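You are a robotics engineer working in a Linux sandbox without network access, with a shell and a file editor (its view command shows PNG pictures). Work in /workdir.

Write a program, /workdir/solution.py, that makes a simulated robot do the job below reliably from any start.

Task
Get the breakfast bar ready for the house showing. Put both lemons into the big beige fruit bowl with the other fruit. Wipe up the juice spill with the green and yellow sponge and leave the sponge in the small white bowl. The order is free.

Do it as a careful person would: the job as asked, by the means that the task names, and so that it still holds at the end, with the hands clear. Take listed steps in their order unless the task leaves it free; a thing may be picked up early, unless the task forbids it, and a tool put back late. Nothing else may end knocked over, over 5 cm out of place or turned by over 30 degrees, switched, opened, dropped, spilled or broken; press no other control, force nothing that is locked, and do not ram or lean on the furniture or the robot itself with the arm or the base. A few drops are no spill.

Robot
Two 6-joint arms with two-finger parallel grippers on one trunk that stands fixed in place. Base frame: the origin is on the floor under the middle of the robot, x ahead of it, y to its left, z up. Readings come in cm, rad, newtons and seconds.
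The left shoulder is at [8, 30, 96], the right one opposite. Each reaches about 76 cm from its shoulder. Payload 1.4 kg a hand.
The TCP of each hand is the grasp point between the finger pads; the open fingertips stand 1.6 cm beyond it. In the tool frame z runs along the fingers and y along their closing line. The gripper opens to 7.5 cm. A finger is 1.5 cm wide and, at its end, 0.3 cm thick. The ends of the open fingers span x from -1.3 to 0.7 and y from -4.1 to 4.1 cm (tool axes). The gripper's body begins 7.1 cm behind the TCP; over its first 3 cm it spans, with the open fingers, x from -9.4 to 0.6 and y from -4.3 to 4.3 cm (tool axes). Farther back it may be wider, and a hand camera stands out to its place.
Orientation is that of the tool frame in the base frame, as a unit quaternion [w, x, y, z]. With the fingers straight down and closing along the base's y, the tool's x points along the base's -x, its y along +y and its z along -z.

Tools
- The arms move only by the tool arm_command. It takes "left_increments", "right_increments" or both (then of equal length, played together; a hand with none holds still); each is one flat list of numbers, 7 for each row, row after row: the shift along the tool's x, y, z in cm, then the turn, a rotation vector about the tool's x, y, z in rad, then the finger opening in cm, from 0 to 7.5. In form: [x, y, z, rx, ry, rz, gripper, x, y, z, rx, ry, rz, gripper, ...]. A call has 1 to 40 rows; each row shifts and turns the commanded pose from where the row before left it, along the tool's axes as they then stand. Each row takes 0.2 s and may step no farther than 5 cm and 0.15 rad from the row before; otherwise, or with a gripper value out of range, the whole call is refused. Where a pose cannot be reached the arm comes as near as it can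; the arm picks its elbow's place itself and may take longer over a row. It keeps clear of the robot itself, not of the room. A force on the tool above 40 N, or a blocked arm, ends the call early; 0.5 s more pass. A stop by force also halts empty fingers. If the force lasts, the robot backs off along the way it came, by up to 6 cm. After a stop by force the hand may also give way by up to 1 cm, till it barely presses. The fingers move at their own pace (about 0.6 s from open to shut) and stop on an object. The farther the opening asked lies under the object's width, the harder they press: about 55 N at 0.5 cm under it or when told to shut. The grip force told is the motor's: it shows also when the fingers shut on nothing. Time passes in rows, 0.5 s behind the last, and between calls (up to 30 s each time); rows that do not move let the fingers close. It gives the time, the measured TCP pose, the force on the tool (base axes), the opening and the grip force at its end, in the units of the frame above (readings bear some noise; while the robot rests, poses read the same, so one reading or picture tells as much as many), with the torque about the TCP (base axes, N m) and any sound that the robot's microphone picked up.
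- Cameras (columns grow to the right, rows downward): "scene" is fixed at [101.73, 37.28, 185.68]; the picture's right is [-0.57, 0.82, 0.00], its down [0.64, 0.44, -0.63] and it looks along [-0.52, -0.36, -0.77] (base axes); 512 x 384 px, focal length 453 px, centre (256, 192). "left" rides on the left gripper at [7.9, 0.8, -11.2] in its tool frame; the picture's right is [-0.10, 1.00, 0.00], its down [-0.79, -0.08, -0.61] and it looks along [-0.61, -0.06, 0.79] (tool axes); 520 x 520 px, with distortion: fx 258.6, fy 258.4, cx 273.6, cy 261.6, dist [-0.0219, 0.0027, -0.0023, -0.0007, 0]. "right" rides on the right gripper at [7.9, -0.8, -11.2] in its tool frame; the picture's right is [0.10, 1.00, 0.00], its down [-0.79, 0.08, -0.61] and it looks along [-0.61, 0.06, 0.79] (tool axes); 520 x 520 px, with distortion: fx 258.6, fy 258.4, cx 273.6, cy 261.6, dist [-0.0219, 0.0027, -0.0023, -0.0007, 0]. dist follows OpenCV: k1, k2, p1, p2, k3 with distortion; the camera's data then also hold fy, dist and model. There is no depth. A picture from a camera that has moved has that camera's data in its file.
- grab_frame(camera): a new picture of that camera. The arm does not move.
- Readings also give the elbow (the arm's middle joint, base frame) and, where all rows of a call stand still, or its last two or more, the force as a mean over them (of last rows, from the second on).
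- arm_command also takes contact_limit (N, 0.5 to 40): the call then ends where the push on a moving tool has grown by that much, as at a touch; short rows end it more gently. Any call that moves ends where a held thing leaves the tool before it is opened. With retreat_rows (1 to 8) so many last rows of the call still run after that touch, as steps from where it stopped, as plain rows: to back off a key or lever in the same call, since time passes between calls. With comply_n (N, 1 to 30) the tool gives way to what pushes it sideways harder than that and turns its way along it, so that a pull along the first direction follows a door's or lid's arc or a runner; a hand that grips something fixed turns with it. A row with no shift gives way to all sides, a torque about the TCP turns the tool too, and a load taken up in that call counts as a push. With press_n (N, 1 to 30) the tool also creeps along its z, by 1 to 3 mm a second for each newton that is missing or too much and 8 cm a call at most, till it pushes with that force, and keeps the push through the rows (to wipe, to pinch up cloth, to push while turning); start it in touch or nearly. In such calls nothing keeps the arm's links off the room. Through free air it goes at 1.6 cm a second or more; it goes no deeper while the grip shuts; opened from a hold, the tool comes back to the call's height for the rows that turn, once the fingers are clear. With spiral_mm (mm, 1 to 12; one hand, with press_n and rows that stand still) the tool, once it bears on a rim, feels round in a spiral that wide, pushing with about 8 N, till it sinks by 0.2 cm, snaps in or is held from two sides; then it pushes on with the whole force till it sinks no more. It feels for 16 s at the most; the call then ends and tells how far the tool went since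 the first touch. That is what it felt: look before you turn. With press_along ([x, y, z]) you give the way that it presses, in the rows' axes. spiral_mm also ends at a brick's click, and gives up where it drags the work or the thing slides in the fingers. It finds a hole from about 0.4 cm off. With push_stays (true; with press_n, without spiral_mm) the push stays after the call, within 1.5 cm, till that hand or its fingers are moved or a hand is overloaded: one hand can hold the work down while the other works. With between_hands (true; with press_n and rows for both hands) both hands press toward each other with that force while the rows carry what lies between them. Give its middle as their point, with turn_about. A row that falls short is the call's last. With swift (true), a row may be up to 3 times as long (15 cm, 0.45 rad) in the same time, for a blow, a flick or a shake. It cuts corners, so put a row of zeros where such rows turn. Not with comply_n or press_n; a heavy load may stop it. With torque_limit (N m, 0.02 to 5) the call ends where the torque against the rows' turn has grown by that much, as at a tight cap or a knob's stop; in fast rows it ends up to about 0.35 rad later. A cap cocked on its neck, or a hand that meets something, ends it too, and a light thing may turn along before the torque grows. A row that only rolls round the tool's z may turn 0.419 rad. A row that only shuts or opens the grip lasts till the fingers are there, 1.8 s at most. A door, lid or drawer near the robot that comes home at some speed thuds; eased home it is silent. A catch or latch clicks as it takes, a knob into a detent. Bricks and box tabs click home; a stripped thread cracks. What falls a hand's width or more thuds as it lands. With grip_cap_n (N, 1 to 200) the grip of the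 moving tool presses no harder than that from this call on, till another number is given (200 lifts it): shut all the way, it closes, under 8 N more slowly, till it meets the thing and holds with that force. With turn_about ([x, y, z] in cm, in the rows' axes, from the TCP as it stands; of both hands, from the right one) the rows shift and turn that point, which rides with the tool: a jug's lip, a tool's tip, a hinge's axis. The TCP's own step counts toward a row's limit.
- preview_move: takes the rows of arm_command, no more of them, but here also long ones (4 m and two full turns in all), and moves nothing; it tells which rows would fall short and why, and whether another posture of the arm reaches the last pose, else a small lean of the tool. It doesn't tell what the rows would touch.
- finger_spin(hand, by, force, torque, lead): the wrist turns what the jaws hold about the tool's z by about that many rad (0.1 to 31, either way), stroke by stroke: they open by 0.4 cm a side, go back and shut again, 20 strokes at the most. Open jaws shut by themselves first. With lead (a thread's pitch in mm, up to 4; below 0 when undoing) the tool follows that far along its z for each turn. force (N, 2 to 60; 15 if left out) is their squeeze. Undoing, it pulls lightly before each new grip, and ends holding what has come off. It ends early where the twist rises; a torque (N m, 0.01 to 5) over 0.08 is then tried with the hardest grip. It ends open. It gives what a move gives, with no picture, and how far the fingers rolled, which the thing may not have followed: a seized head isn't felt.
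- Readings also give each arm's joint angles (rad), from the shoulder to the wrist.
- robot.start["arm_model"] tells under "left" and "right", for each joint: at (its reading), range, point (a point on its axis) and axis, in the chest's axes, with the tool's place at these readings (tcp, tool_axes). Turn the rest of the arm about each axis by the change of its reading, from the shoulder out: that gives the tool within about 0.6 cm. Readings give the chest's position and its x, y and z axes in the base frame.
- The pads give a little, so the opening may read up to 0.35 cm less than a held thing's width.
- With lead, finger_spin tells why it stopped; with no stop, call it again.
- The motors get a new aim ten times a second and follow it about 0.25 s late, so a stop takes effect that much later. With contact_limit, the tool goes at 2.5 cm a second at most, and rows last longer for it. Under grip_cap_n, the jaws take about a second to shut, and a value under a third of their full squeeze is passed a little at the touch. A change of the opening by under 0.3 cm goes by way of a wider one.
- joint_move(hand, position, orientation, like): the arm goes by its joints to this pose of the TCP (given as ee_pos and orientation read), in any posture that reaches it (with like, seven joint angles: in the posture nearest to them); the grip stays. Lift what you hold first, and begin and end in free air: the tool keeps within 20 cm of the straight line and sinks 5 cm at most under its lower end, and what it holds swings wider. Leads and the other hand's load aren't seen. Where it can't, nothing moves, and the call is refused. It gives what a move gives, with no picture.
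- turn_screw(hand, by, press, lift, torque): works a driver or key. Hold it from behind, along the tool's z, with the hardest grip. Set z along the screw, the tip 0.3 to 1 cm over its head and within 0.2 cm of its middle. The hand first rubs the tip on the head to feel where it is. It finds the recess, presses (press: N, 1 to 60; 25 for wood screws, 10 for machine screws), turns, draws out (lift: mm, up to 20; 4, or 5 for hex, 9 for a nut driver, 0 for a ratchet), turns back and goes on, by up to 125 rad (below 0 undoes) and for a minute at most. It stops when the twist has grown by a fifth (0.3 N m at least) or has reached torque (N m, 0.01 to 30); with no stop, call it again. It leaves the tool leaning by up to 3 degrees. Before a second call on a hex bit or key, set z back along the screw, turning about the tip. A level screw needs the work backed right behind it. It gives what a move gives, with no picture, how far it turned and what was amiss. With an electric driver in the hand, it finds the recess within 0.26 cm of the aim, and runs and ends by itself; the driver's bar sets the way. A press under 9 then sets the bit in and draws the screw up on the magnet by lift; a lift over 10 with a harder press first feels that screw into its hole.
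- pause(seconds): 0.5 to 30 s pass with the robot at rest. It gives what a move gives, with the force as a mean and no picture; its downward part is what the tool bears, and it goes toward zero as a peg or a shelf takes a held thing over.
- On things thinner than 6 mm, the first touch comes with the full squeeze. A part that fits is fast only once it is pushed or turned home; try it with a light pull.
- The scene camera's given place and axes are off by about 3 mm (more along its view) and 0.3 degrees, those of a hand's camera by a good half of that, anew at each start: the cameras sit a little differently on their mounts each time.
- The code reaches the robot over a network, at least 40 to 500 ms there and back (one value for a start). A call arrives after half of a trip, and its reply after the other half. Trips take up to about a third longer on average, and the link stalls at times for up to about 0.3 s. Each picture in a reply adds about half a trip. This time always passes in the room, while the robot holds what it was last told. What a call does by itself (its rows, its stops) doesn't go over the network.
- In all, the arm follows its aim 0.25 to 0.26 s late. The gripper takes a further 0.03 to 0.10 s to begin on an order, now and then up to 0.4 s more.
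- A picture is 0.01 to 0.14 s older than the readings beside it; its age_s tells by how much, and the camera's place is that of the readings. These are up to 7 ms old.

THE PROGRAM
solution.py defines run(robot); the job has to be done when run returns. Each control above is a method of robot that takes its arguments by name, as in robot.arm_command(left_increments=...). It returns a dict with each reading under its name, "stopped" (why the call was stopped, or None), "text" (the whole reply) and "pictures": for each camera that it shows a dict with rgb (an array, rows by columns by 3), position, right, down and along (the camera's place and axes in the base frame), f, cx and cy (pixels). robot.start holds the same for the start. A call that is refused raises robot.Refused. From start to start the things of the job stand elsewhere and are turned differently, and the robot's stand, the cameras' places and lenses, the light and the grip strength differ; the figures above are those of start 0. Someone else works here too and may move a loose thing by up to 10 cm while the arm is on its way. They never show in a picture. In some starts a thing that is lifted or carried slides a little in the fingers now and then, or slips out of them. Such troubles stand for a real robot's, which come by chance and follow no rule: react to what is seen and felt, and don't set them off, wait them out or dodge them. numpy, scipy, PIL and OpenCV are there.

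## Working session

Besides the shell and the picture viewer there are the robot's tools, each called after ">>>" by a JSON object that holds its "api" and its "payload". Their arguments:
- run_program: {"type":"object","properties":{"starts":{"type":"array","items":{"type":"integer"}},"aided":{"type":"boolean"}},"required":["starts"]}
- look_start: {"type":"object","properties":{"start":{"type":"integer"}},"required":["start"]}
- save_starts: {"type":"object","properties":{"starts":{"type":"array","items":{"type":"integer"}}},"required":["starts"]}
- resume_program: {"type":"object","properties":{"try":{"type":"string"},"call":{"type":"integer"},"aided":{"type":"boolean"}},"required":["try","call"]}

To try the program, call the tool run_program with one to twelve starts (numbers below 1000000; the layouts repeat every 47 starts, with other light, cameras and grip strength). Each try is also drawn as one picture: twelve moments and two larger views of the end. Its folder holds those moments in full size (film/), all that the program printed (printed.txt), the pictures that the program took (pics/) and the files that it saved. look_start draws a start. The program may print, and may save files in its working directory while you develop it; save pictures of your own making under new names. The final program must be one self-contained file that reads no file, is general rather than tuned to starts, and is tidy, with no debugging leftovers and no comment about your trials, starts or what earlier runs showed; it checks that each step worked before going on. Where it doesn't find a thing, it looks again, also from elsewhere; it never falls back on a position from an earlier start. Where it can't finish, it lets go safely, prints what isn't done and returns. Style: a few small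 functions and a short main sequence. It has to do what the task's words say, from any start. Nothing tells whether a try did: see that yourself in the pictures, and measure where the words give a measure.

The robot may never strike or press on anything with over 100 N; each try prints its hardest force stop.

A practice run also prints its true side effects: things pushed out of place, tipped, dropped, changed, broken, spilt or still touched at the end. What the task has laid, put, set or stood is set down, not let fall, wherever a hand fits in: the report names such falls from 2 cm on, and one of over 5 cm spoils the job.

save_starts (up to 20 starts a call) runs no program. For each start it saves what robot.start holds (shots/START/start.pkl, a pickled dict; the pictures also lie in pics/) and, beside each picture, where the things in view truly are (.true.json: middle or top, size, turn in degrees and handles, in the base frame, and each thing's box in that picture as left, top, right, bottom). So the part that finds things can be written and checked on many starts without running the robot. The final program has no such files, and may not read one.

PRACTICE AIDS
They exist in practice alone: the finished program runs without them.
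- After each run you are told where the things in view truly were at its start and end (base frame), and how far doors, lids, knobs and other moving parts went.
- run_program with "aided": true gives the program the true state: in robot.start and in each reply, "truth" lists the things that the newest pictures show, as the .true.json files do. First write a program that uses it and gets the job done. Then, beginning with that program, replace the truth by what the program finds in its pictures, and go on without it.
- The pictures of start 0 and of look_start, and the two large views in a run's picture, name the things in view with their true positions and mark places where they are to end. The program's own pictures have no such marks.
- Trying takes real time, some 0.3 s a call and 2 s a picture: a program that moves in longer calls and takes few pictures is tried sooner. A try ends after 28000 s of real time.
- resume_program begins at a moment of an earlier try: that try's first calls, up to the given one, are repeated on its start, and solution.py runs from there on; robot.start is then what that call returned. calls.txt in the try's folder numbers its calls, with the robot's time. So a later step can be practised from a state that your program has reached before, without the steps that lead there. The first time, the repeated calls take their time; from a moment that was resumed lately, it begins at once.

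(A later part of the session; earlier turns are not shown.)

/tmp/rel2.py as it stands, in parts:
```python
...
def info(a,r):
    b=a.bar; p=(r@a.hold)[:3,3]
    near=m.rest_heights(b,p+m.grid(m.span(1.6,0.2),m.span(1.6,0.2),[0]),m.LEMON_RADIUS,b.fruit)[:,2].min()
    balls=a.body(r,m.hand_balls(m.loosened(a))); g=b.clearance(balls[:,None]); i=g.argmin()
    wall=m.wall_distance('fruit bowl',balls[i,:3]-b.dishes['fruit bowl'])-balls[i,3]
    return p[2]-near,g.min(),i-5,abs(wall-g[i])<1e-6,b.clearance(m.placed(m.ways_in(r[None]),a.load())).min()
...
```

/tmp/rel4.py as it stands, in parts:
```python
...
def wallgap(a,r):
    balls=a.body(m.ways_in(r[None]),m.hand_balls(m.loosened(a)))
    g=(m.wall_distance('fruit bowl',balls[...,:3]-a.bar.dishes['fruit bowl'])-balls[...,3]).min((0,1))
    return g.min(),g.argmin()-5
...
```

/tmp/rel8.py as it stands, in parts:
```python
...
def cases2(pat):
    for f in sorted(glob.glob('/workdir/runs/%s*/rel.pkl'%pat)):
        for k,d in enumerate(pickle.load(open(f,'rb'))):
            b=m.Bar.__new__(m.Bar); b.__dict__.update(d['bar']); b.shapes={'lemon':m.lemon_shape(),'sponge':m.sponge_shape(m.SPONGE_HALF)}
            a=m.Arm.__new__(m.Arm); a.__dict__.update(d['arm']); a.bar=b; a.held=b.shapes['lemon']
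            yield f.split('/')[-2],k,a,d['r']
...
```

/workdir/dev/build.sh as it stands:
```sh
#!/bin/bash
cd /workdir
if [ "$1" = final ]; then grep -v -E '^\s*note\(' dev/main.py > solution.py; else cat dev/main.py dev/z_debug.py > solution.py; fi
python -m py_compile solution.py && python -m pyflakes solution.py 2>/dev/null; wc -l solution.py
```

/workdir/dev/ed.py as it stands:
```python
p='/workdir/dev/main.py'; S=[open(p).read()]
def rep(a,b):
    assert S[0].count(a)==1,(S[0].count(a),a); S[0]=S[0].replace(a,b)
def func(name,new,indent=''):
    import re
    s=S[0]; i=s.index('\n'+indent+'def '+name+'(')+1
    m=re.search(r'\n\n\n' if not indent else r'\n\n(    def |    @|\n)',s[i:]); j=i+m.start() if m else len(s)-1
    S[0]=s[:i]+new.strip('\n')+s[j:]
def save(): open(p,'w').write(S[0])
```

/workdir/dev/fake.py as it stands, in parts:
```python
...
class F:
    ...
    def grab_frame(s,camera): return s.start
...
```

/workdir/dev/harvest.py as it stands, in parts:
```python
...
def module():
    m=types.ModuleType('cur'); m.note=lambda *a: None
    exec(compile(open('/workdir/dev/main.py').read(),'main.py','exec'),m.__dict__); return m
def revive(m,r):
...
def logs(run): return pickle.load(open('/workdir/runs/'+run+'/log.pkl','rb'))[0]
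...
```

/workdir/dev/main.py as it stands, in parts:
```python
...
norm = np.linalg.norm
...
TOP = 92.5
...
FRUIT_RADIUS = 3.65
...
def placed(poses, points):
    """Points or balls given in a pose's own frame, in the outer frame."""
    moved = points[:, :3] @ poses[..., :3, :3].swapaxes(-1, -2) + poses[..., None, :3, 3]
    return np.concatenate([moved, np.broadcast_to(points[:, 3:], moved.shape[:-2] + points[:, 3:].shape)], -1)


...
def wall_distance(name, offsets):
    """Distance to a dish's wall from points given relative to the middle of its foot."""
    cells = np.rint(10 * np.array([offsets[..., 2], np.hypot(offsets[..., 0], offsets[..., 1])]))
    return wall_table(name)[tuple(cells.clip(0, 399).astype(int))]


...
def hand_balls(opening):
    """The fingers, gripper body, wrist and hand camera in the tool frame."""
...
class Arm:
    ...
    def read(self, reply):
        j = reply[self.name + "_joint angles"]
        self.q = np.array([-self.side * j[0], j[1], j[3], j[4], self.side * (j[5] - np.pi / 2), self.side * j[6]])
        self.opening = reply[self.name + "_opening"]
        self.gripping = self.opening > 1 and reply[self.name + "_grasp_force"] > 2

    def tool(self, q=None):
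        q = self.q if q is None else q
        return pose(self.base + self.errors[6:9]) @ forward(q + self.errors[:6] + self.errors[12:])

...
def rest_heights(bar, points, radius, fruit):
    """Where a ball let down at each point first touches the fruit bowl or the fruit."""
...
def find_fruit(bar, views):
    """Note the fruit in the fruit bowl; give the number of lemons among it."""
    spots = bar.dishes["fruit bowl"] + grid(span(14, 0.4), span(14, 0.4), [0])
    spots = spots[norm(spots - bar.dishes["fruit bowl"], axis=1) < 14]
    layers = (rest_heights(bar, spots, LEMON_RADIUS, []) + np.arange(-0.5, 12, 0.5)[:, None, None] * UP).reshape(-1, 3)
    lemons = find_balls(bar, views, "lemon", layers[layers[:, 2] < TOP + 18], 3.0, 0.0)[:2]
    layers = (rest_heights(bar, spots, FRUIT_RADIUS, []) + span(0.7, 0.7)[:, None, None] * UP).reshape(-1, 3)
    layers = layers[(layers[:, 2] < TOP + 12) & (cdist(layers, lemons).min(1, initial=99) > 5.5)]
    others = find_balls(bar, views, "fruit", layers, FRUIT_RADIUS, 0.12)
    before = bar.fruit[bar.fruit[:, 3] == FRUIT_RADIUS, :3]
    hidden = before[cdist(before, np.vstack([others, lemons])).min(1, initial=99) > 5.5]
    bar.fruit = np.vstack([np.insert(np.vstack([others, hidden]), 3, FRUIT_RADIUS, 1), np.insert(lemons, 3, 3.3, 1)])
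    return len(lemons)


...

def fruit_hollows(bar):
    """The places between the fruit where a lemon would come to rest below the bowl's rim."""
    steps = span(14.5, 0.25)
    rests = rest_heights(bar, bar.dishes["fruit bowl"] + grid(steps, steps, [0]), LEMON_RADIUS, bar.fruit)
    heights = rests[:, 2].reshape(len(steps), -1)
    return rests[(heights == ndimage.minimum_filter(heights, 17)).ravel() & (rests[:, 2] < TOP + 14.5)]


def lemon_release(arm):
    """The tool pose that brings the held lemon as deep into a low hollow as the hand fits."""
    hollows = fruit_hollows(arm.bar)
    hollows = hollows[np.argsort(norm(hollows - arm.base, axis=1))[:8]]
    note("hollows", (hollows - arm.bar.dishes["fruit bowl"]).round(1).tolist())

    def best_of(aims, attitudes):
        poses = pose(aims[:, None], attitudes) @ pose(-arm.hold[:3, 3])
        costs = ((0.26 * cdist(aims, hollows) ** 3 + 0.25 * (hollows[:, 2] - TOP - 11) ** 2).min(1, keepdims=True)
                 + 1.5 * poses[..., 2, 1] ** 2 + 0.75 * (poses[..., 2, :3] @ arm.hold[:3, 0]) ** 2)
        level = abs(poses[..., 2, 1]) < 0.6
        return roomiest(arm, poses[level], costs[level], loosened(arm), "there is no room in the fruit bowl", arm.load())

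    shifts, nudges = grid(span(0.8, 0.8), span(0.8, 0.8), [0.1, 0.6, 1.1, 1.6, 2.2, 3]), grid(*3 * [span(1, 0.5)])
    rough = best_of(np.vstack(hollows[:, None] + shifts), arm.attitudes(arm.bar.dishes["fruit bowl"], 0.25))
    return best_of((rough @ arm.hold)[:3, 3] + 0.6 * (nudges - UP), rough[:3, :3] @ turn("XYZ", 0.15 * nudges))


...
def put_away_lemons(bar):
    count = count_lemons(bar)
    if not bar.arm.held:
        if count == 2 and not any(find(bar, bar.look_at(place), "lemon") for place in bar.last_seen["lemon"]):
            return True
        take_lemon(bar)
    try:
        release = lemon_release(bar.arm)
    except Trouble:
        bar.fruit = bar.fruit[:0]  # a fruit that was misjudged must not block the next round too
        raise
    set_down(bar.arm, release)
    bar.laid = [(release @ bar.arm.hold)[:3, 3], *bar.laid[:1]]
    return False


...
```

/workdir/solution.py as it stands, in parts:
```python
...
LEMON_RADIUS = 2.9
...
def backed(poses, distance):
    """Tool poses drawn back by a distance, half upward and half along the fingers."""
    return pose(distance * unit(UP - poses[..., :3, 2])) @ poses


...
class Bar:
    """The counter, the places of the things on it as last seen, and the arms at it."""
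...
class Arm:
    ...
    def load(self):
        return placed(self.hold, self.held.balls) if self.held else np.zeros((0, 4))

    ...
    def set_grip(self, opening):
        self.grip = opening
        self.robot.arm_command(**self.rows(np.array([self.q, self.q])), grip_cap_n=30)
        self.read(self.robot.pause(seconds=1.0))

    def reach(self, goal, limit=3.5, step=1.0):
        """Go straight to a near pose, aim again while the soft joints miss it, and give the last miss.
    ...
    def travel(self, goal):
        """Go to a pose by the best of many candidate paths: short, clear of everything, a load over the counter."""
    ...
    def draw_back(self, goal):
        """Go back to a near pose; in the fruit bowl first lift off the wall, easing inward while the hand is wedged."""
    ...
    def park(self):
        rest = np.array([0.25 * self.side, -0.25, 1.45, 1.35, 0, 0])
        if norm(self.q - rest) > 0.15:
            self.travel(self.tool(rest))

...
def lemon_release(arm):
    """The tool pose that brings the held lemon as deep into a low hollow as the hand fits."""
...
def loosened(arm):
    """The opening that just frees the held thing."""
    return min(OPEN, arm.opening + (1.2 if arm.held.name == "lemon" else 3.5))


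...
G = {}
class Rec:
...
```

```bash
cd /workdir; cat > /tmp/rel9.py <<'E'
import sys; sys.path.insert(0,'/tmp')
from rel8 import *
TT=np.array([[-7.7,2.7,100.0],[6,5.3,99.4],[-7.8,-6.5,101.8],[0.9,-7.9,99.6],[-3.5,-2.5,97.5],[3.8,-1.6,97.6],[-4.2,9.1,101.6],[-1.1,4.4,97.7]])
def actual(run,k,a):
    L=logs(run); ops=[]; g=7.5
    for i,(name,args,rep) in enumerate(L):
        if name=='arm_command' and 'grip_cap_n' in args and 'left_increments' in args:
            n=args['left_increments'][6]
            if g==0 and n>0: ops.append(i)
            g=n
    a.read(L[ops[k]-1][2]); return a.tool(),ops[k]
if __name__=='__main__':
 for pat in sys.argv[1:]:
  for run,k,a,r in cases2(pat):
    t,i=actual(run,k,a); c=a.bar.dishes['fruit bowl']*[1,1,0]
    F=a.bar.fruit[a.bar.fruit[:,3]>3.5,:3]-c; d=cdist(F,TT); ok=d.min(1)<2.5
    off=np.median(F[ok]-TT[d.argmin(1)[ok]],0)
    p=(t@a.hold)[:3,3]-off
    rest=m.rest_heights(a.bar,p[None],2.9,np.insert(TT+c,3,3.65,1))[0,2]
    B=m.placed(t,m.hand_balls(a.opening)); g=m.wall_distance('fruit bowl',B[:,:3]-off-a.bar.dishes['fruit bowl'])-B[:,3]
    print(run,k,'off',off.round(1),'true at',(p-c).round(1),'free %.1f'%(p[2]-rest),'above plan %.1f'%(t-r)[2,3],'planwall %.1f'%wallgap(a,r)[0],'wallgap there %.1f'%g.min(),m.hand_balls(a.opening)[g.argmin()].round(1),(B[g.argmin(),:3]-off-c).round(1),i)
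E
python /tmp/rel9.py 057 053_start195335 053_start413329 042_start195335 041_start195335 042_start413329 041_start413329
```

```text
057_start14660 0 off [1.  0.3 0.4] true at [-10.5   6.9 107.8] free 3.6 above plan 2.1 planwall -0.3 wallgap there 0.2 [-0.5 -3.8 -6.   1.2] [-17.1   4.9 109.9] 79
057_start14660 1 off [0.6 0.1 0.4] true at [ -6.3  12.8 108. ] free 0.5 above plan 0.1 planwall 0.6 wallgap there 0.2 [-0.2  3.4 -2.2  0.8] [ -6.8  16.4 109.4] 166
057_start235184 0 off [0.3 0.1 0.1] true at [ -8.8   6.8 107.7] free 2.1 above plan 1.0 planwall 0.2 wallgap there 0.8 [ 0.3 -4.7 -6.4  0.4] [-16.3   4.4 108.8] 84
057_start235184 1 off [ 0.  -0.1  0.4] true at [ -5.7  12.8 108. ] free 1.0 above plan 0.1 planwall 0.7 wallgap there 0.5 [ 0.3  3.8 -2.9  0.4] [ -6.7  17.  109.4] 189
057_start36564 0 off [-0.3 -0.   0.7] true at [ -9.7   7.5 106.2] free 1.4 above plan 0.3 planwall 0.1 wallgap there -0.1 [ 0.3  4.2 -4.6  0.4] [-12.9  12.2 108.5] 100
057_start36564 1 off [-0.  -0.3  0.5] true at [ -5.6  12.5 107.9] free 0.9 above plan 0.1 planwall 0.5 wallgap there 0.3 [ 0.3 -4.8 -6.4  0.4] [-13.4  11.7 109.1] 168
057_start43 0 off [0.5 0.1 0.5] true at [ -8.9   6.6 106.9] free 1.4 above plan 0.5 planwall 0.1 wallgap there -0.1 [-1.1 -2.8 -8.6  1.9] [-17.1   6.  110.3] 86
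057_start43 1 off [ 0.3 -0.1  0.8] true at [-11.5  -3.3 107.1] free 0.9 above plan 0.7 planwall 0.2 wallgap there -0.1 [-1.1  0.  -8.6  1.9] [-17.4   1.5 110.2] 151
057_start45 0 off [ 0.5 -0.4  0.3] true at [ -9.2   7.5 106. ] free 0.4 above plan 0.5 planwall 0.2 wallgap there 0.1 [-0.5  3.8 -6.   1.2] [-12.8  12.1 109.7] 82
057_start45 1 off [ 0.4 -0.4  0.2] true at [ -5.8  12.6 108.4] free 1.5 above plan 0.4 planwall 0.4 wallgap there 0.6 [ 0.3 -4.8 -6.4  0.4] [-13.6  11.9 109.5] 153
057_start56772 0 off [ 0.1  0.1 -0.3] true at [ -9.8   7.  107.5] free 3.1 above plan 0.6 planwall -0.2 wallgap there 0.2 [ 0.3 -4.7 -6.4  0.4] [-16.9   3.9 108.7] 82
057_start56772 1 off [-0.2  0.   0.3] true at [-10.4  -2.2 107.3] free 1.3 above plan 0.9 planwall -0.1 wallgap there 0.4 [-1.1  0.  -8.6  1.9] [-16.6   2.7 110.4] 145
053_start195335 0 off [ 0.6 -0.3  0.2] true at [ -9.4   7.2 105.5] free 0.4 above plan 0.1 planwall 0.2 wallgap there 0.1 [-1.1 -2.8 -8.6  1.9] [-17.    5.8 110.5] 80
053_start195335 1 off [ 0.5 -0.2  0.1] true at [ -5.2  12.5 107.5] free 0.4 above plan -0.1 planwall 0.3 wallgap there 0.1 [ 0.3  3.7 -2.9  0.4] [ -5.6  16.8 108.8] 148
053_start413329 0 off [0.2 0.1 0.5] true at [ -9.    6.8 105.2] free -0.2 above plan 0.2 planwall 0.5 wallgap there 0.2 [-1.1 -2.8 -8.6  1.9] [-16.4   6.1 110.5] 82
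053_start413329 1 off [0.3 0.  0.6] true at [ -5.3  12.6 107.3] free 0.2 above plan 0.1 planwall 0.4 wallgap there 0.0 [ 0.3  3.8 -2.9  0.4] [ -5.   17.  108.7] 148
041_start195335 0 off [ 0.2 -0.2  0.3] true at [ -9.1   7.2 105.9] free 0.4 above plan -0.3 planwall 0.4 wallgap there 0.1 [-0.5  3.8 -6.   1.2] [-13.3  11.4 109.6] 82
041_start195335 1 off [ 0.3 -0.1  0.2] true at [-12.   -0.7 106.1] free 2.6 above plan 0.5 planwall 0.1 wallgap there 0.2 [ 0.3  4.7 -6.4  0.4] [-16.    5.8 108. ] 147
042_start413329 0 off [ 0.1 -0.4  0.5] true at [-12.6  -1.5 105.1] free 0.7 above plan 0.3 planwall 0.1 wallgap there -0.0 [-1.1  0.  -8.6  1.9] [-15.7   5.1 109.6] 84
042_start413329 1 off [ 0.1 -0.1  0.3] true at [ -9.6   7.6 106.4] free 1.3 above plan 0.2 planwall -0.1 wallgap there 0.0 [ 0.3  4.3 -4.6  0.4] [-12.3  12.6 108.6] 146
041_start413329 0 off [ 0.1 -0.3  0.5] true at [ -9.5   7.5 106.1] free 1.1 above plan 0.4 planwall 0.1 wallgap there 0.0 [ 0.3  4.2 -4.6  0.4] [-12.3  12.4 108.5] 78
041_start413329 1 off [ 0.2 -0.1  0.5] true at [-12.   -1.3 105.8] free 2.5 above plan 0.6 planwall -0.3 wallgap there -0.2 [-1.1  2.8 -8.6  1.9] [-16.9   4.8 110.1] 144
```

```bash
cd /workdir; ls -d runs/05[12]*; tail -32 runs/052*/solution.py; sed -n 135,156p runs/057_start45/calls.txt | cut -c1-110; sed -n 124,148p runs/057_start56772/calls.txt | cut -c1-80
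```

```text
runs/051_start32
runs/052_start32
REC = []
def _wrap(name, k):
    f0 = globals()[name]
    def f(*a, **kw):
        b = G['bar']; log = G['r'].log
        s = dict(dishes=dict(b.dishes), edge=b.edge, fruit=b.fruit.copy(), spill=b.spill.copy(), held=b.arm.held and b.arm.held.name, tool=b.arm.tool(), loose=copy.deepcopy(b.loose), truth=log[-1][2].get('truth'), call=len(log) - 1)
        vs = [dict(picture=v.picture, pose=v.pose.copy(), free=np.packbits(v.free), call=v.call) for v in a[k]]
        r = f0(*a, **kw)
        REC.append(dict(fn=name, views=vs, args=[getattr(x, 'name', None if getattr(x, 'size', 0) > 3000 else x) for x in a[k + 1:]], result=copy.deepcopy(r), bar=s, fruit=b.fruit.copy()))
        return r
    globals()[name] = f
for _n, _i in (('find_dish', 1), ('fit_outline', 1), ('find_lemons', 1), ('find_sponge', 1), ('wet_points', 1), ('find_fruit', 1)): _wrap(_n, _i)
_run = run
def run(robot):
    r = G['r'] = Rec(robot)
    try: _run(r)
    except Exception: print(traceback.format_exc())
    finally:
        if not getattr(robot, 'REPLAY', None) is True: pickle.dump((r.log, REC), open('log.pkl', 'wb'))
        print('\n' * 3 + ' ' * 2500)


def _run(robot):
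    s = robot.grab_frame(camera="scene")
    robot.start = {**robot.start, **robot.pause(seconds=0.5), "pictures": s["pictures"], "chest position": [0, 0, 96.0]}
    bar = Bar(robot); arm = bar.arm = bar.arms[1]; bar.dishes["fruit bowl"] = np.array([67, 6.6, TOP]); bar.floor = TOP
    arm.grip = 6.44
    arm.draw_back(backed(arm.tool(), 7))
    s = robot.grab_frame(camera="scene")
    print([(t["name"], t["centre"], t["tilt"]) for t in s.get("truth", []) if t["name"][:5] in ("fruit", "lemon")])
def run(robot):
    r = G['r'] = Rec(robot); _run(r)
135 262.6 s pause
136 262.9 s grab_frame
137 263.9 s grab_frame
138 265.5 s arm_command
139 266.6 s arm_command
140 267.9 s pause
141 268.2 s grab_frame
142 269.2 s grab_frame
143 270.8 s arm_command
144 271.8 s arm_command
145 272.9 s arm_command
146 274.2 s pause
147 274.5 s grab_frame
148 275.4 s grab_frame
149 277.9 s arm_command
150 279.2 s arm_command
151 280.5 s arm_command
152 281.5 s arm_command
153 283.0 s arm_command
154 284.8 s pause
155 286.5 s arm_command
156 287.9 s arm_command
124 249.0 s grab_frame
125 251.3 s arm_command
126 252.7 s pause
127 253.0 s grab_frame
128 253.9 s grab_frame
129 255.6 s arm_command
130 257.0 s pause
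131 257.3 s grab_frame
132 258.3 s grab_frame
133 260.0 s arm_command
134 261.3 s pause
135 261.7 s grab_frame
136 262.6 s grab_frame
137 264.2 s arm_command
138 265.6 s pause
139 265.9 s grab_frame
140 266.8 s grab_frame
141 269.3 s arm_command
142 270.5 s arm_command
143 271.8 s arm_command
144 272.9 s arm_command
145 274.2 s arm_command
146 276.0 s pause
147 277.8 s arm_command
148 279.2 s arm_command
```

```bash
cd /workdir; cat > /tmp/mk.sh <<'E'
#!/bin/bash
# mk.sh RUN AZIMUTH_DEG
cd /workdir; dev/build.sh >/dev/null
python - "$1" "$2" <<'P'
import sys,pickle,base64
d=pickle.load(open('/workdir/runs/%s/rel.pkl'%sys.argv[1],'rb'))[1]
open('/workdir/solution.py','a').write('''

STATE = %r
def _run(robot):
    import base64
    d = pickle.loads(base64.b64decode(STATE))
    s = robot.grab_frame(camera="scene")
    robot.start = {**robot.start, **robot.pause(seconds=0.5), "pictures": s["pictures"], "chest position": [0, 0, 96.0]}
    bar = Bar(robot); arm = bar.arm = bar.arms[1]; bar.__dict__.update(d["bar"]); arm.__dict__.update(d["arm"]); arm.read(robot.start); arm.held = bar.shapes["lemon"]
    a = np.radians(%s); c = bar.dishes["fruit bowl"]
    ray = rest_heights(bar, c + np.arange(12, 15, 0.1)[:, None] * [np.cos(a), np.sin(a), 0], LEMON_RADIUS, bar.fruit)
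    globals()["fruit_hollows"] = lambda bar: ray[[ray[:, 2].argmin()]]
    release = lemon_release(arm)
    arm.travel(backed(release, 7)); arm.reach(backed(release, 2.5)); arm.reach(release, limit=1.8, step=0.5)
    at = (arm.tool() @ arm.hold)[:3, 3] - c * [1, 1, 0]
    opening, arm.held = loosened(arm), None
    arm.set_grip(opening); arm.draw_back(backed(release, 7)); arm.park(); robot.pause(seconds=10)
    print("let go at", at)
def run(robot):
    r = G['r'] = Rec(robot); _run(r)
''' % (base64.b64encode(pickle.dumps(d)).decode(), sys.argv[2]))
P
E
chmod +x /tmp/mk.sh; /tmp/mk.sh 057_start56772 104
```

```text
(no output)
```

>>> {"api": "resume_program", "payload": {"try": "057_start56772", "call": 126}}

```text
start 56772: the program ran to its end; ended at 294 s after 17 calls; force stops 0; side effects: sponge was laid on the spill, not wiped over it; lemon was let fall 4 cm into its place; picture: runs/058_start56772/film.png
truly, at the start (base frame, cm): lemon middle [60.2, 28.7, 96.2], turned 63.0 degrees; fruit bowl middle [72.0, -4.0, 100.5], turned 90.0 degrees; lemon middle [69.5, 26.8, 95.8], turned 140.0 degrees; sponge middle [50.4, -33.6, 94.1]; cereal bowl middle [57.4, -52.1, 95.9], turned -46.0 degrees; side plate middle [66.0, 26.0, 93.5], turned 90.0 degrees; orange middle [67.8, 5.1, 101.6], turned -53.0 degrees; orange middle [64.2, -10.5, 101.8], turned 22.0 degrees; apple middle [64.3, -1.3, 100.0], turned -152.0 degrees; orange middle [70.9, 0.4, 97.7], turned 90.0 degrees
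truly, at the end (base frame, cm): lemon middle [61.8, 3.0, 104.6], turned 54.0 degrees; fruit bowl middle [72.0, -4.0, 100.5], turned 90.0 degrees; lemon middle [74.6, 6.5, 101.6], turned 110.0 degrees; sponge middle [50.4, -33.6, 94.1]; cereal bowl middle [57.4, -52.1, 95.9], turned -46.0 degrees; orange middle [64.1, -10.5, 101.7], turned 22.0 degrees; side plate middle [66.0, 26.0, 93.5], turned 90.0 degrees
ab_frame {'camera': 'scene'}
#2 pause t=254.6 o=5.35 g=25.3 o=7.5 g=0.0
    hollows [[-3.4, 13.5, 14.2]]
    plan 3.39 6.86 [ 68.34   9.86 107.46] y [0.51 0.83 0.23] z [ 0.85 -0.43 -0.32] gap 0.0
    plan 3.94 6.09 [ 68.04   9.26 107.46] y [0.51 0.83 0.23] z [ 0.85 -0.43 -0.32] gap 0.15
#3 l n=8 t=260.1 [66.23, 11.01, 109.93] F[7.2, -2.3, 2.8] o=5.35 g=25.9 
    q [-0.27  0.72  0.76  0.53 -0.21 -0.29] true [ 64.53  10.54 112.26] lag [ 0.14 -0.58 -0.88]
#4 l n=4 t=261.7 [68.18, 10.57, 108.54] F[2.3, -0.1, 1.8] o=5.35 g=25.9 
    q [-0.27  0.82  0.66  0.52 -0.21 -0.3 ] true [ 66.39  10.18 110.91] lag [-0.34  0.26  1.42]
#5 l n=2 t=263.0 [68.53, 10.43, 107.01] F[-5.5, 1.7, -2.4] o=5.35 g=25.6 
    q [-0.27  0.82  0.7   0.48 -0.21 -0.31] true [ 66.78   9.99 109.39] lag [ 0.11  0.01 -0.39]
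#6 l n=5 t=264.9 [69.93, 9.82, 105.33] F[-13.8, 4.0, -3.2] o=5.35 g=25.6 
    q [-0.27  0.92  0.59  0.5  -0.2  -0.3 ] true [ 68.13   9.4  107.65] lag [0.09 0.13 0.19]
#7 l n=1 t=265.9 [70.17, 9.71, 106.09] F[4.0, -0.9, 0.5] o=5.35 g=26.1 
    q [-0.28  0.91  0.61  0.46 -0.2  -0.3 ] true [ 68.31   9.22 108.42] lag [ 0.25 -0.07  0.91]
#8 l n=2 t=267.2 [70.1, 9.65, 105.69] F[-3.5, 2.0, -0.6] o=5.35 g=26.4 
    q [-0.28  0.89  0.66  0.43 -0.19 -0.3 ] true [ 68.25   9.24 108.12] lag [ 0.16 -0.01  0.47]
#9 l n=1 t=268.4 [70.09, 9.64, 105.69] F[-5.1, 1.8, -1.4] o=6.55 g=0.2 
#10 pause t=270.3 o=6.55 g=0.1 o=7.5 g=0.2
#11 l n=4 t=271.9 [69.74, 9.82, 107.5] F[3.8, -1.0, -0.5] o=6.55 g=0.1 
    q [-0.28  0.87  0.63  0.46 -0.19 -0.31] true [ 67.88   9.42 109.87] lag [ 0.34 -0.04 -1.83]
#12 l n=2 t=273.2 [69.59, 9.87, 108.52] F[1.0, 0.8, -2.6] o=6.55 g=0.0 
    q [-0.28  0.84  0.66  0.43 -0.18 -0.31] true [ 67.69   9.51 110.97] lag [ 0.08  0.06 -0.37]
#13 l n=1 t=274.2 [69.46, 9.83, 109.62] F[4.8, -0.8, 1.4] o=6.55 g=0.1 
    q [-0.28  0.83  0.66  0.43 -0.19 -0.31] true [ 67.51   9.48 112.15] lag [-0.06  0.01  0.59]
#14 l n=5 t=276.1 [66.13, 11.12, 110.49] F[4.4, -1.6, 0.4] o=6.55 g=0.0 
    q [-0.27  0.71  0.76  0.54 -0.21 -0.31] true [ 64.38  10.61 112.85] lag [-0.   -0.51 -0.29]
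#15 l n=1 t=277.1 [66.13, 11.56, 110.58] F[-0.8, -0.5, -1.1] o=6.55 g=0.0 
    q [-0.26  0.72  0.74  0.55 -0.22 -0.31] true [ 64.42  11.11 112.89] lag [ 0.03  0.09 -0.19]
#16 l n=16 t=282.9 [31.09, 36.44, 114.34] F[1.9, 0.2, 0.0] o=6.55 g=0.1 
    q [ 0.26 -0.25  1.42  1.36 -0.02 -0.  ] true [ 30.45  37.69 116.09] lag [0.01 0.05 0.7 ]
#17 pause t=293.7 o=6.55 g=0.1 o=7.5 g=0.1
let go at [ -4.26  12.87 108.5 ]
```

```bash
cd /workdir; cat > /tmp/rel10.py <<'E'
import sys; sys.path.insert(0,'/tmp')
from rel8 import *
src=open('/workdir/dev/main.py').read()
i=src.index('def fruit_hollows'); j=src.index('def lemon_release')
base=src[i:j]
C=[c for c in cases2('0') if c[1]==1]
rng=np.random.default_rng(0)
for w,th in ((17,14.5),(13,15),(9,15),(5,15)):
    exec(base.replace('heights, 17','heights, %d'%w).replace('TOP + 14.5','TOP + %s'%th),m.__dict__)
    n=0;hit=0;cnt=[];P=[]
    for run,k,a,r in C:
        c=a.bar.dishes['fruit bowl']; l=a.bar.fruit[a.bar.fruit[:,3]<3.5][0,:3]-c
        if l[1]<5 or l[0]>-7: continue
        H=m.fruit_hollows(a.bar)-c; s=H[np.linalg.norm(H[:,:2]-[-6,12.3],axis=1)<2]
        n+=1; hit+=len(s)>0; cnt.append(len(H)); P+=list(s)
        if w==9 and run>'057': print(run,l.round(1),H[np.argsort(m.norm(H+c-a.base,axis=1))[:9]].round(1).tolist())
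    print(w,th,hit,n,np.percentile(cnt,[0,50,100]),np.percentile(P,[0,50,100],axis=0).round(1).tolist())
E
python /tmp/rel10.py
```

```text
17 14.5 20 33 [ 6.  7. 21.] [[-7.0, 11.8, 13.5], [-6.5, 12.2, 14.2], [-6.0, 12.3, 14.4]]
13 15 26 33 [ 6.  7. 58.] [[-7.8, 11.7, 13.5], [-6.5, 12.2, 14.3], [-6.0, 12.5, 14.9]]
057_start14660 [-9.2  6.8 12.4] [[-6.5, 12.2, 14.2], [-4.0, 2.0, 4.3], [-3.8, 2.2, 4.3], [-4.0, 1.8, 4.3], [-4.2, 1.2, 4.3], [-3.5, 2.5, 4.3], [-3.8, 2.0, 4.3], [-4.0, 1.5, 4.3], [-4.2, 1.0, 4.3]]
057_start235184 [-9.6  6.8 12.4] [[-6.2, 12.2, 14.1], [-12.2, -1.3, 11.2], [2.8, 10.8, 9.6], [0.0, 0.2, 10.0], [-4.0, -11.2, 10.9], [9.8, 0.0, 7.7], [7.5, -6.8, 8.1]]
057_start36564 [-10.4   7.2  12.7] [[-12.0, -1.8, 11.2], [-6.5, 12.2, 14.4], [2.5, 10.8, 9.3], [1.0, 6.0, 12.0], [0.2, -0.2, 10.2], [-3.2, -11.5, 10.7], [10.0, 0.0, 8.1], [8.0, -6.8, 8.5]]
057_start43 [-10.    6.8  12.8] [[-7.0, 12.0, 14.5], [-12.5, -3.0, 12.4], [3.0, 10.8, 9.6], [0.5, 1.8, 9.2], [-3.5, -11.5, 10.8], [10.0, 0.0, 8.1], [7.8, -6.8, 8.4]]
057_start45 [-9.6  6.8 12.9] [[-6.5, 12.2, 14.4], [-11.8, -2.2, 10.7], [2.5, 10.2, 8.6], [0.2, -0.2, 10.2], [-3.0, -12.0, 11.2], [10.2, -0.5, 8.3], [7.8, -6.8, 8.4]]
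057_start56772 [-10.4   7.2  12.7] [[-6.5, 12.5, 14.7], [-12.2, -1.3, 11.1], [2.0, 10.8, 9.1], [0.2, 5.0, 11.4], [0.0, -0.2, 10.1], [-3.8, -11.2, 10.6], [9.8, 0.0, 7.7], [7.5, -6.8, 8.1]]
9 15 32 33 [  7.   8. 120.] [[-7.8, 11.7, 13.5], [-6.5, 12.2, 14.3], [-6.0, 12.5, 14.9]]
5 15 32 33 [ 13.  17. 170.] [[-7.8, 11.7, 13.5], [-5.2, 13.0, 14.3], [-4.2, 13.3, 15.0]]
```

```bash
cd /workdir/dev; cat > /tmp/e.py <<'E'
from ed import *
rep('ndimage.minimum_filter(heights, 17)).ravel() & (rests[:, 2] < TOP + 14.5)','ndimage.minimum_filter(heights, 9)).ravel() & (rests[:, 2] < TOP + 15.2)')
rep('''    try:
        release = lemon_release(bar.arm)
    except Trouble:
        bar.fruit = bar.fruit[:0]  # a fruit that was misjudged must not block the next round too
        raise
''','''    release = lemon_release(bar.arm)
''')
save()
E
PYTHONPATH=. python /tmp/e.py; cd ..; cat > /tmp/rel11.py <<'E'
import sys; sys.path.insert(0,'/tmp')
from rel8 import *
C=[c for c in cases2('0') if c[2].bar.dishes['fruit bowl'][0]>60 and (c[1]==1 or c[0]>'057')][int(sys.argv[1])::2]
for run,k,a,r in C:
    c=a.bar.dishes['fruit bowl']
    try: r=m.lemon_release(a)
    except m.Trouble: print(run,k,'NO ROOM'); continue
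    print(c[:2].round(0),run[4:],k,((r@a.hold)[:3,3]-c).round(1),'fall %.1f wall %.1f'%(info(a,r)[0],wallgap(a,r)[0]),flush=True)
E
python /tmp/rel11.py 0 > /tmp/o1.txt & python /tmp/rel11.py 1 > /tmp/o2.txt; wait; sort /tmp/o1.txt /tmp/o2.txt
```

```text
[65.  2.] start734630 1 [-11.5  -2.4  12.3] fall 1.6 wall 0.3
[66. -4.] start413329 1 [-5.2 12.8 15.2] fall 1.2 wall 0.4
[66. 10.] start283249 1 [-11.8  -1.5  12.3] fall 1.6 wall 0.6
[66. 12.] start193411 1 [-10.2   6.8  13.2] fall 1.2 wall 0.6
[67.  0.] start2021 1 [-12.   -1.8  12.4] fall 1.6 wall 0.2
[67.  1.] start154772 1 [-12.2  -1.6  12.7] fall 1.4 wall 0.4
[67.  1.] start154772 1 [-12.5  -2.   12.7] fall 1.5 wall 0.6
[67.  1.] start154772 1 [-12.8  -1.2  13. ] fall 1.7 wall 0.5
[67.  1.] start466992 1 [-9.7  7.  13.2] fall 1.3 wall 0.3
[67.  1.] start858804 1 [-9.   7.6 12.7] fall 1.3 wall 0.4
[67.  2.] start857963 1 [-12.3  -1.8  12.4] fall 1.6 wall 0.5
[67.  6.] start32 1 [-12.3  -2.6  12.5] fall 1.7 wall 0.7
[67. -4.] start413329 1 [-11.7  -1.5  12.9] fall 2.0 wall 0.1
[67. -4.] start413329 1 [-9.2  7.3 13.4] fall 1.6 wall 0.4
[67. 12.] start85285 1 [-12.3  -1.6  12.1] fall 1.2 wall 0.6
[68.  2.] start33 1 [-12.8  -1.6  13. ] fall 1.1 wall 0.4
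[68.  6.] start34 1 [-12.5  -2.   12.8] fall 1.6 wall 0.5
[68. -4.] start223974 1 [-12.   -1.8  13.1] fall 1.8 wall 0.3
[68. -4.] start223974 1 [-6.2 12.6 16. ] fall 1.2 wall 0.7
[70.  1.] start36564 0 [-10.    7.4  14. ] fall 1.9 wall 0.1
[70.  1.] start36564 1 [-6.  12.8 15.7] fall 1.4 wall 0.5
[71.  0.] start45 0 [-9.   7.3 13.3] fall 2.2 wall 0.2
[71.  0.] start45 1 [-5.7 12.8 15.7] fall 1.3 wall 0.4
[72.  1.] start195335 1 [-5.2 12.5 15.7] fall 1.8 wall 0.5
[72.  1.] start195335 1 [-5.2 12.6 15.2] fall 1.4 wall 0.3
[72.  1.] start195335 1 [-5.2 12.8 15.4] fall 1.4 wall 0.4
[72. -4.] start14660 0 [-9.2  7.3 13.5] fall 2.5 wall -0.3
[72. -4.] start14660 1 [-5.9 12.8 15.8] fall 1.6 wall 0.6
[72. -4.] start235184 0 [-8.9  7.2 14.3] fall 1.9 wall 0.2
[72. -4.] start235184 1 [-5.8 12.8 15.7] fall 1.7 wall 0.7
[72. -4.] start56772 0 [-9.6  7.2 14.1] fall 2.4 wall -0.2
[72. -4.] start56772 1 [-6.  12.8 16.3] fall 1.7 wall 0.6
[73. -3.] start43 0 [-9.1  7.2 14.3] fall 2.8 wall 0.1
[73. -3.] start43 1 [-11.7  -3.   14.6] fall 2.2 wall 0.2
```

```bash
cd /workdir; cat > /tmp/rel12.py <<'E'
import sys; sys.path.insert(0,'/tmp')
from rel9 import *
E={0:[],1:[]}; HH={0:[],1:[]}; OF={0:[],1:[]}
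for run,k,a,r in cases2('0'):
    c=a.bar.dishes['fruit bowl']*[1,1,0]
    F=a.bar.fruit[a.bar.fruit[:,3]>3.5,:3]-c; d=cdist(F,TT); ok=d.min(1)<2.5
    off=np.median(F[ok]-TT[d.argmin(1)[ok]],0); OF[k].append(off)
    E[k].append(cdist(F-off,TT).min(0))
    H=m.fruit_hollows(a.bar)-a.bar.dishes['fruit bowl']; s=H[m.norm(H[:,:2]-[-12,-1.5],axis=1)<3]
    if len(s): HH[k].append(s[0,2])
    if run=='057_start43': print((a.bar.fruit[:,:3]-c).round(1).tolist())
for k in E: print(k,np.percentile(E[k],[50,90,100],axis=0),np.percentile(HH[k],[0,10,50,90,100]))
if len(OF[0])==len(OF[1]): print(np.percentile(abs(np.subtract(OF[0],OF[1])),[50,90,100],axis=0))
E
python /tmp/rel12.py; grep -E "=====|ball " runs/057_start43/printed.txt | sed -n 4,28p
```

```text
[[6.4, 5.2, 99.7], [-7.6, 2.8, 100.4], [-3.6, 9.2, 102.2], [-7.6, -6.4, 102.2], [1.6, -7.6, 100.2], [-2.8, -2.4, 98.3], [4.4, -1.6, 97.8], [-1.2, 4.4, 98.5]]
[[6.0, 5.2, 100.3], [-7.6, -6.4, 102.2], [-2.8, -2.8, 98.3], [1.2, -8.0, 100.4], [4.4, -2.0, 97.9], [-4.4, 4.8, 98.1], [-9.2, 1.6, 101.5], [-3.6, 9.2, 102.2], [-10.0, 6.8, 105.3]]
0 [[0.35 0.33 0.37 0.29 0.38 0.47 0.3  0.44]
 [0.49 0.71 0.62 0.55 0.86 0.85 0.5  1.27]
 [0.99 0.78 1.05 0.81 1.19 1.01 0.68 1.81]] [10.04 10.47 10.79 11.44 11.94]
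1 [[0.3  0.32 0.4  0.29 0.34 0.33 0.42 0.53]
 [0.61 0.62 0.58 0.63 0.87 0.72 0.7  1.73]
 [7.64 0.96 0.73 0.78 7.34 2.67 1.29 6.62]] [10.25 10.44 10.85 11.44 12.44]
[[0.15 0.13 0.12]
 [0.4  0.3  0.33]
 [0.7  0.4  0.58]]
    ===== put_away_lemons
    ball fruit [79.05  1.85 99.75] 0.41
    ball fruit [ 65.05  -0.55 100.4 ] 0.39
    ball fruit [ 69.05   5.85 102.16] 0.36
    ball fruit [ 65.05  -9.75 102.24] 0.32
    ball fruit [ 74.25 -10.95 100.2 ] 0.32
    ball fruit [69.85 -5.75 98.3 ] 0.29
    ball fruit [77.05 -4.95 97.8 ] 0.26
    ball fruit [71.45  1.05 98.46] 0.18
    ball lemon [61.  29.5 96.1] 0.71
    ball lemon [70.  27.5 96.1] 0.6
    ===== put_away_lemons
    ball lemon [ 62.65   3.45 105.29] 0.37
    ball fruit [ 78.65   1.85 100.3 ] 0.43
    ball fruit [ 65.05  -9.75 102.24] 0.33
    ball fruit [69.85 -6.15 98.3 ] 0.3
    ball fruit [ 73.85 -11.35 100.39] 0.28
    ball fruit [77.05 -5.35 97.9 ] 0.26
    ball fruit [68.25  1.45 98.11] 0.22
    ball fruit [ 63.45  -1.75 101.54] 0.15
    ball lemon [70.  27.5 96.1] 0.62
    ===== put_away_lemons
    ball lemon [ 62.65   3.45 105.29] 0.35
    ball lemon [ 61.05  -4.95 103.31] 0.29
    ball fruit [ 78.65   1.85 100.3 ] 0.45
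```

```bash
cd /workdir/dev; cat > /tmp/e.py <<'E'
from ed import *
rep('''    hidden = before[cdist(before, np.vstack([others, lemons])).min(1, initial=99) > 5.5]
    bar.fruit = np.vstack([np.insert(np.vstack([others, hidden]), 3, FRUIT_RADIUS, 1), np.insert(lemons, 3, 3.3, 1)])
''','''    new = others[cdist(others, before).min(1, initial=99) > 4]
    kept = before[cdist(before, np.vstack([new, lemons])).min(1, initial=99) > 5]
    bar.fruit = np.vstack([np.insert(np.vstack([new, kept]), 3, FRUIT_RADIUS, 1), np.insert(lemons, 3, 3.3, 1)])
''')
rep('''"""Note the fruit in the fruit bowl; give the number of lemons among it."""''','''"""Note the fruit in the fruit bowl, each as first seen unless it has moved; give the number of lemons among it."""''')
save()
E
PYTHONPATH=. python /tmp/e.py; cd ..; dev/build.sh; python -c "print([43+47*k for k in (2111,9001,15002)],[45+47*k for k in (6001,)],3+47*12345, 456342+47*100)"
```

```text
1270 solution.py
[99260, 423090, 705137] [282092] 580218 461042
```

>>> {"api": "run_program", "payload": {"starts": [43,56772,99260,423090,705137,282092,580218,461042]}}

```text
start 43: the program ran to its end; ended at 511 s after 286 calls; force stops 0; side effects: none; picture: runs/059_start43/film.png
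truly, at the start (base frame, cm): lemon middle [60.2, 28.7, 96.2], turned 63.0 degrees; fruit bowl middle [72.0, -4.0, 100.5], turned 90.0 degrees; lemon middle [69.5, 26.8, 95.8], turned 140.0 degrees; sponge middle [50.4, -33.6, 94.1]; cereal bowl middle [57.4, -52.1, 95.9], turned -46.0 degrees; side plate middle [66.0, 26.0, 93.5], turned 90.0 degrees; orange middle [67.8, 5.1, 101.6], turned -53.0 degrees; orange middle [64.2, -10.5, 101.8], turned 22.0 degrees; apple middle [64.3, -1.3, 100.0], turned -152.0 degrees; orange middle [70.9, 0.4, 97.7], turned 90.0 degrees
truly, at the end (base frame, cm): lemon middle [62.0, 2.9, 104.8], turned 77.0 degrees; fruit bowl middle [72.0, -4.0, 100.5], turned 90.0 degrees; lemon middle [67.0, 8.6, 106.6], turned 77.0 degrees; sponge middle [57.4, -52.1, 96.5]; cereal bowl middle [57.4, -52.1, 95.9], turned -47.0 degrees; orange middle [64.1, -10.5, 101.7], turned 22.0 degrees; side plate middle [66.0, 26.0, 93.5], turned 90.0 degrees

start 56772: the program ran to its end; ended at 548 s after 264 calls; force stops 0; side effects: none; picture: runs/059_start56772/film.png
truly, at the start (base frame, cm): lemon middle [60.2, 28.7, 96.2], turned 63.0 degrees; fruit bowl middle [72.0, -4.0, 100.5], turned 90.0 degrees; lemon middle [69.5, 26.8, 95.8], turned 140.0 degrees; sponge middle [50.4, -33.6, 94.1]; cereal bowl middle [57.4, -52.1, 95.9], turned -46.0 degrees; side plate middle [66.0, 26.0, 93.5], turned 90.0 degrees; orange middle [67.8, 5.1, 101.6], turned -53.0 degrees; orange middle [64.2, -10.5, 101.8], turned 22.0 degrees; apple middle [64.3, -1.3, 100.0], turned -152.0 degrees; orange middle [70.9, 0.4, 97.7], turned 90.0 degrees
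truly, at the end (base frame, cm): lemon middle [61.7, 3.0, 104.6], turned 92.0 degrees; fruit bowl middle [72.0, -4.0, 100.5], turned 90.0 degrees; lemon middle [68.2, 9.0, 106.4], turned 119.0 degrees; sponge middle [57.5, -52.2, 96.6]; cereal bowl middle [57.4, -52.1, 95.9], turned -47.0 degrees; side plate middle [66.0, 26.0, 93.5], turned 90.0 degrees; orange middle [64.1, -10.5, 101.7], turned 22.0 degrees

start 99260: the program ran to its end; ended at 506 s after 296 calls; force stops 0; side effects: none; picture: runs/059_start99260/film.png
truly, at the start (base frame, cm): lemon middle [60.2, 28.7, 96.2], turned 63.0 degrees; fruit bowl middle [72.0, -4.0, 100.5], turned 90.0 degrees; lemon middle [69.5, 26.8, 95.8], turned 140.0 degrees; sponge middle [50.4, -33.6, 94.1]; cereal bowl middle [57.4, -52.1, 95.9], turned -46.0 degrees; side plate middle [66.0, 26.0, 93.5], turned 90.0 degrees; orange middle [67.8, 5.1, 101.6], turned -53.0 degrees; orange middle [64.2, -10.5, 101.8], turned 22.0 degrees; apple middle [64.3, -1.3, 100.0], turned -152.0 degrees; orange middle [70.9, 0.4, 97.7], turned 90.0 degrees
truly, at the end (base frame, cm): lemon middle [61.7, 3.0, 104.7], turned 68.0 degrees; fruit bowl middle [72.0, -4.0, 100.5], turned 90.0 degrees; lemon middle [67.2, 8.7, 106.5], turned 126.0 degrees; sponge middle [57.5, -52.3, 96.6]; cereal bowl middle [57.4, -52.1, 95.9], turned -47.0 degrees; side plate middle [64.5, 26.6, 93.5], turned 93.0 degrees; orange middle [64.1, -10.5, 101.7], turned 22.0 degrees

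start 423090: the program ran to its end; ended at 451 s after 262 calls; force stops 0; side effects: none; picture: runs/059_start423090/film.png
truly, at the start (base frame, cm): lemon middle [60.2, 28.7, 96.2], turned 63.0 degrees; fruit bowl middle [72.0, -4.0, 100.5], turned 90.0 degrees; lemon middle [69.5, 26.8, 95.8], turned 140.0 degrees; sponge middle [50.4, -33.6, 94.1]; cereal bowl middle [57.4, -52.1, 95.9], turned -46.0 degrees; side plate middle [66.0, 26.0, 93.5], turned 90.0 degrees; orange middle [67.8, 5.1, 101.6], turned -53.0 degrees; orange middle [64.2, -10.5, 101.8], turned 22.0 degrees; apple middle [64.3, -1.3, 100.0], turned -152.0 degrees; orange middle [70.9, 0.4, 97.7], turned 90.0 degrees
truly, at the end (base frame, cm): lemon middle [59.2, -1.9, 104.5], turned -17.0 degrees; fruit bowl middle [72.0, -4.0, 100.5], turned 90.0 degrees; lemon middle [59.8, -7.7, 106.0], turned 84.0 degrees; sponge middle [57.3, -52.2, 96.5]; cereal bowl middle [57.4, -52.1, 95.9], turned -46.0 degrees; orange middle [64.2, -10.5, 101.7], turned 23.0 degrees; side plate middle [66.0, 26.0, 93.5], turned 90.0 degrees

start 705137: the program ran to its end; ended at 458 s after 261 calls; force stops 0; side effects: none; picture: runs/059_start705137/film.png
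truly, at the start (base frame, cm): lemon middle [60.2, 28.7, 96.2], turned 63.0 degrees; fruit bowl middle [72.0, -4.0, 100.5], turned 90.0 degrees; lemon middle [69.5, 26.8, 95.8], turned 140.0 degrees; sponge middle [50.4, -33.6, 94.1]; cereal bowl middle [57.4, -52.1, 95.9], turned -46.0 degrees; side plate middle [66.0, 26.0, 93.5], turned 90.0 degrees; orange middle [67.8, 5.1, 101.6], turned -53.0 degrees; orange middle [64.2, -10.5, 101.8], turned 22.0 degrees; apple middle [64.3, -1.3, 100.0], turned -152.0 degrees; orange middle [70.9, 0.4, 97.7], turned 90.0 degrees
truly, at the end (base frame, cm): lemon middle [61.8, 3.0, 104.6], turned 48.0 degrees; fruit bowl middle [72.0, -4.0, 100.5], turned 90.0 degrees; lemon middle [68.1, 8.9, 106.4], turned 123.0 degrees; sponge middle [57.7, -52.1, 96.6]; cereal bowl middle [57.4, -52.1, 95.9], turned -47.0 degrees; side plate middle [66.0, 26.0, 93.5], turned 90.0 degrees; orange middle [64.1, -10.5, 101.8], turned 22.0 degrees

start 282092: the program ran to its end; ended at 494 s after 284 calls; force stops 0; side effects: none; picture: runs/059_start282092/film.png
truly, at the start (base frame, cm): lemon middle [60.2, 33.7, 96.2], turned 63.0 degrees; fruit bowl middle [72.0, 1.0, 100.5], turned 90.0 degrees; lemon middle [69.5, 31.8, 95.8], turned 140.0 degrees; sponge middle [58.0, -23.0, 94.1]; cereal bowl middle [61.7, -41.5, 95.9], turned -122.0 degrees; orange middle [64.2, -5.5, 101.8], turned 22.0 degrees; side plate middle [66.0, 31.0, 93.5], turned 90.0 degrees; orange middle [68.5, -1.5, 97.5], turned 132.0 degrees; apple middle [72.9, -6.9, 99.6], turned -100.0 degrees; apple middle [64.3, 3.7, 100.0], turned -152.0 degrees
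truly, at the end (base frame, cm): lemon middle [60.1, -0.5, 103.0], turned -61.0 degrees; fruit bowl middle [72.0, 1.0, 100.5], turned 90.0 degrees; lemon middle [60.4, -5.2, 107.0], turned 88.0 degrees; sponge middle [61.8, -41.6, 96.5]; cereal bowl middle [61.7, -41.5, 95.9], turned -122.0 degrees; side plate middle [66.0, 31.0, 93.5], turned 90.0 degrees

start 580218: the program ran to its end; ended at 478 s after 258 calls; force stops 0; side effects: none; picture: runs/059_start580218/film.png
truly, at the start (base frame, cm): lemon middle [60.2, 33.7, 96.2], turned 63.0 degrees; fruit bowl middle [72.0, 1.0, 100.5], turned 90.0 degrees; lemon middle [69.5, 31.8, 95.8], turned 140.0 degrees; sponge middle [53.9, -23.4, 94.1]; cereal bowl middle [61.8, -46.7, 95.9], turned 113.0 degrees; orange middle [64.2, -5.5, 101.8], turned 22.0 degrees; orange middle [68.5, -1.5, 97.5], turned 132.0 degrees; side plate middle [66.0, 31.0, 93.5], turned 90.0 degrees; apple middle [72.9, -6.9, 99.6], turned -100.0 degrees; apple middle [64.3, 3.7, 100.0], turned -152.0 degrees
truly, at the end (base frame, cm): lemon middle [61.8, 7.9, 104.8], turned 71.0 degrees; fruit bowl middle [72.0, 1.0, 100.5], turned 90.0 degrees; lemon middle [66.8, 13.6, 106.8], turned 83.0 degrees; sponge middle [61.8, -46.6, 96.5]; cereal bowl middle [61.8, -46.7, 95.9], turned 113.0 degrees; side plate middle [66.0, 31.0, 93.5], turned 90.0 degrees

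start 461042: the program ran to its end; ended at 466 s after 267 calls; force stops 0; side effects: none; picture: runs/059_start461042/film.png
truly, at the start (base frame, cm): lemon middle [55.2, 28.7, 96.2], turned 63.0 degrees; fruit bowl middle [67.0, -4.0, 100.5], turned 90.0 degrees; lemon middle [64.5, 26.8, 95.8], turned 140.0 degrees; sponge middle [49.0, -29.7, 94.1]; cereal bowl middle [51.9, -48.5, 95.9], turned -135.0 degrees; side plate middle [61.0, 26.0, 93.5], turned 90.0 degrees; orange middle [59.2, -10.5, 101.8], turned 22.0 degrees; orange middle [63.5, -6.5, 97.5], turned 132.0 degrees; apple middle [59.3, -1.3, 100.0], turned -152.0 degrees; orange middle [62.8, 5.1, 101.6], turned -53.0 degrees; apple middle [67.9, -11.9, 99.6], turned -100.0 degrees
truly, at the end (base frame, cm): lemon middle [55.3, -5.7, 102.6], turned 60.0 degrees; fruit bowl middle [67.0, -4.0, 100.5], turned 90.0 degrees; lemon middle [55.3, -10.4, 106.7], turned 86.0 degrees; sponge middle [51.9, -48.5, 96.5]; cereal bowl middle [51.9, -48.5, 95.9], turned -135.0 degrees; side plate middle [61.0, 26.0, 93.5], turned 90.0 degrees; orange middle [60.0, -11.2, 101.8], turned 26.0 degrees
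```

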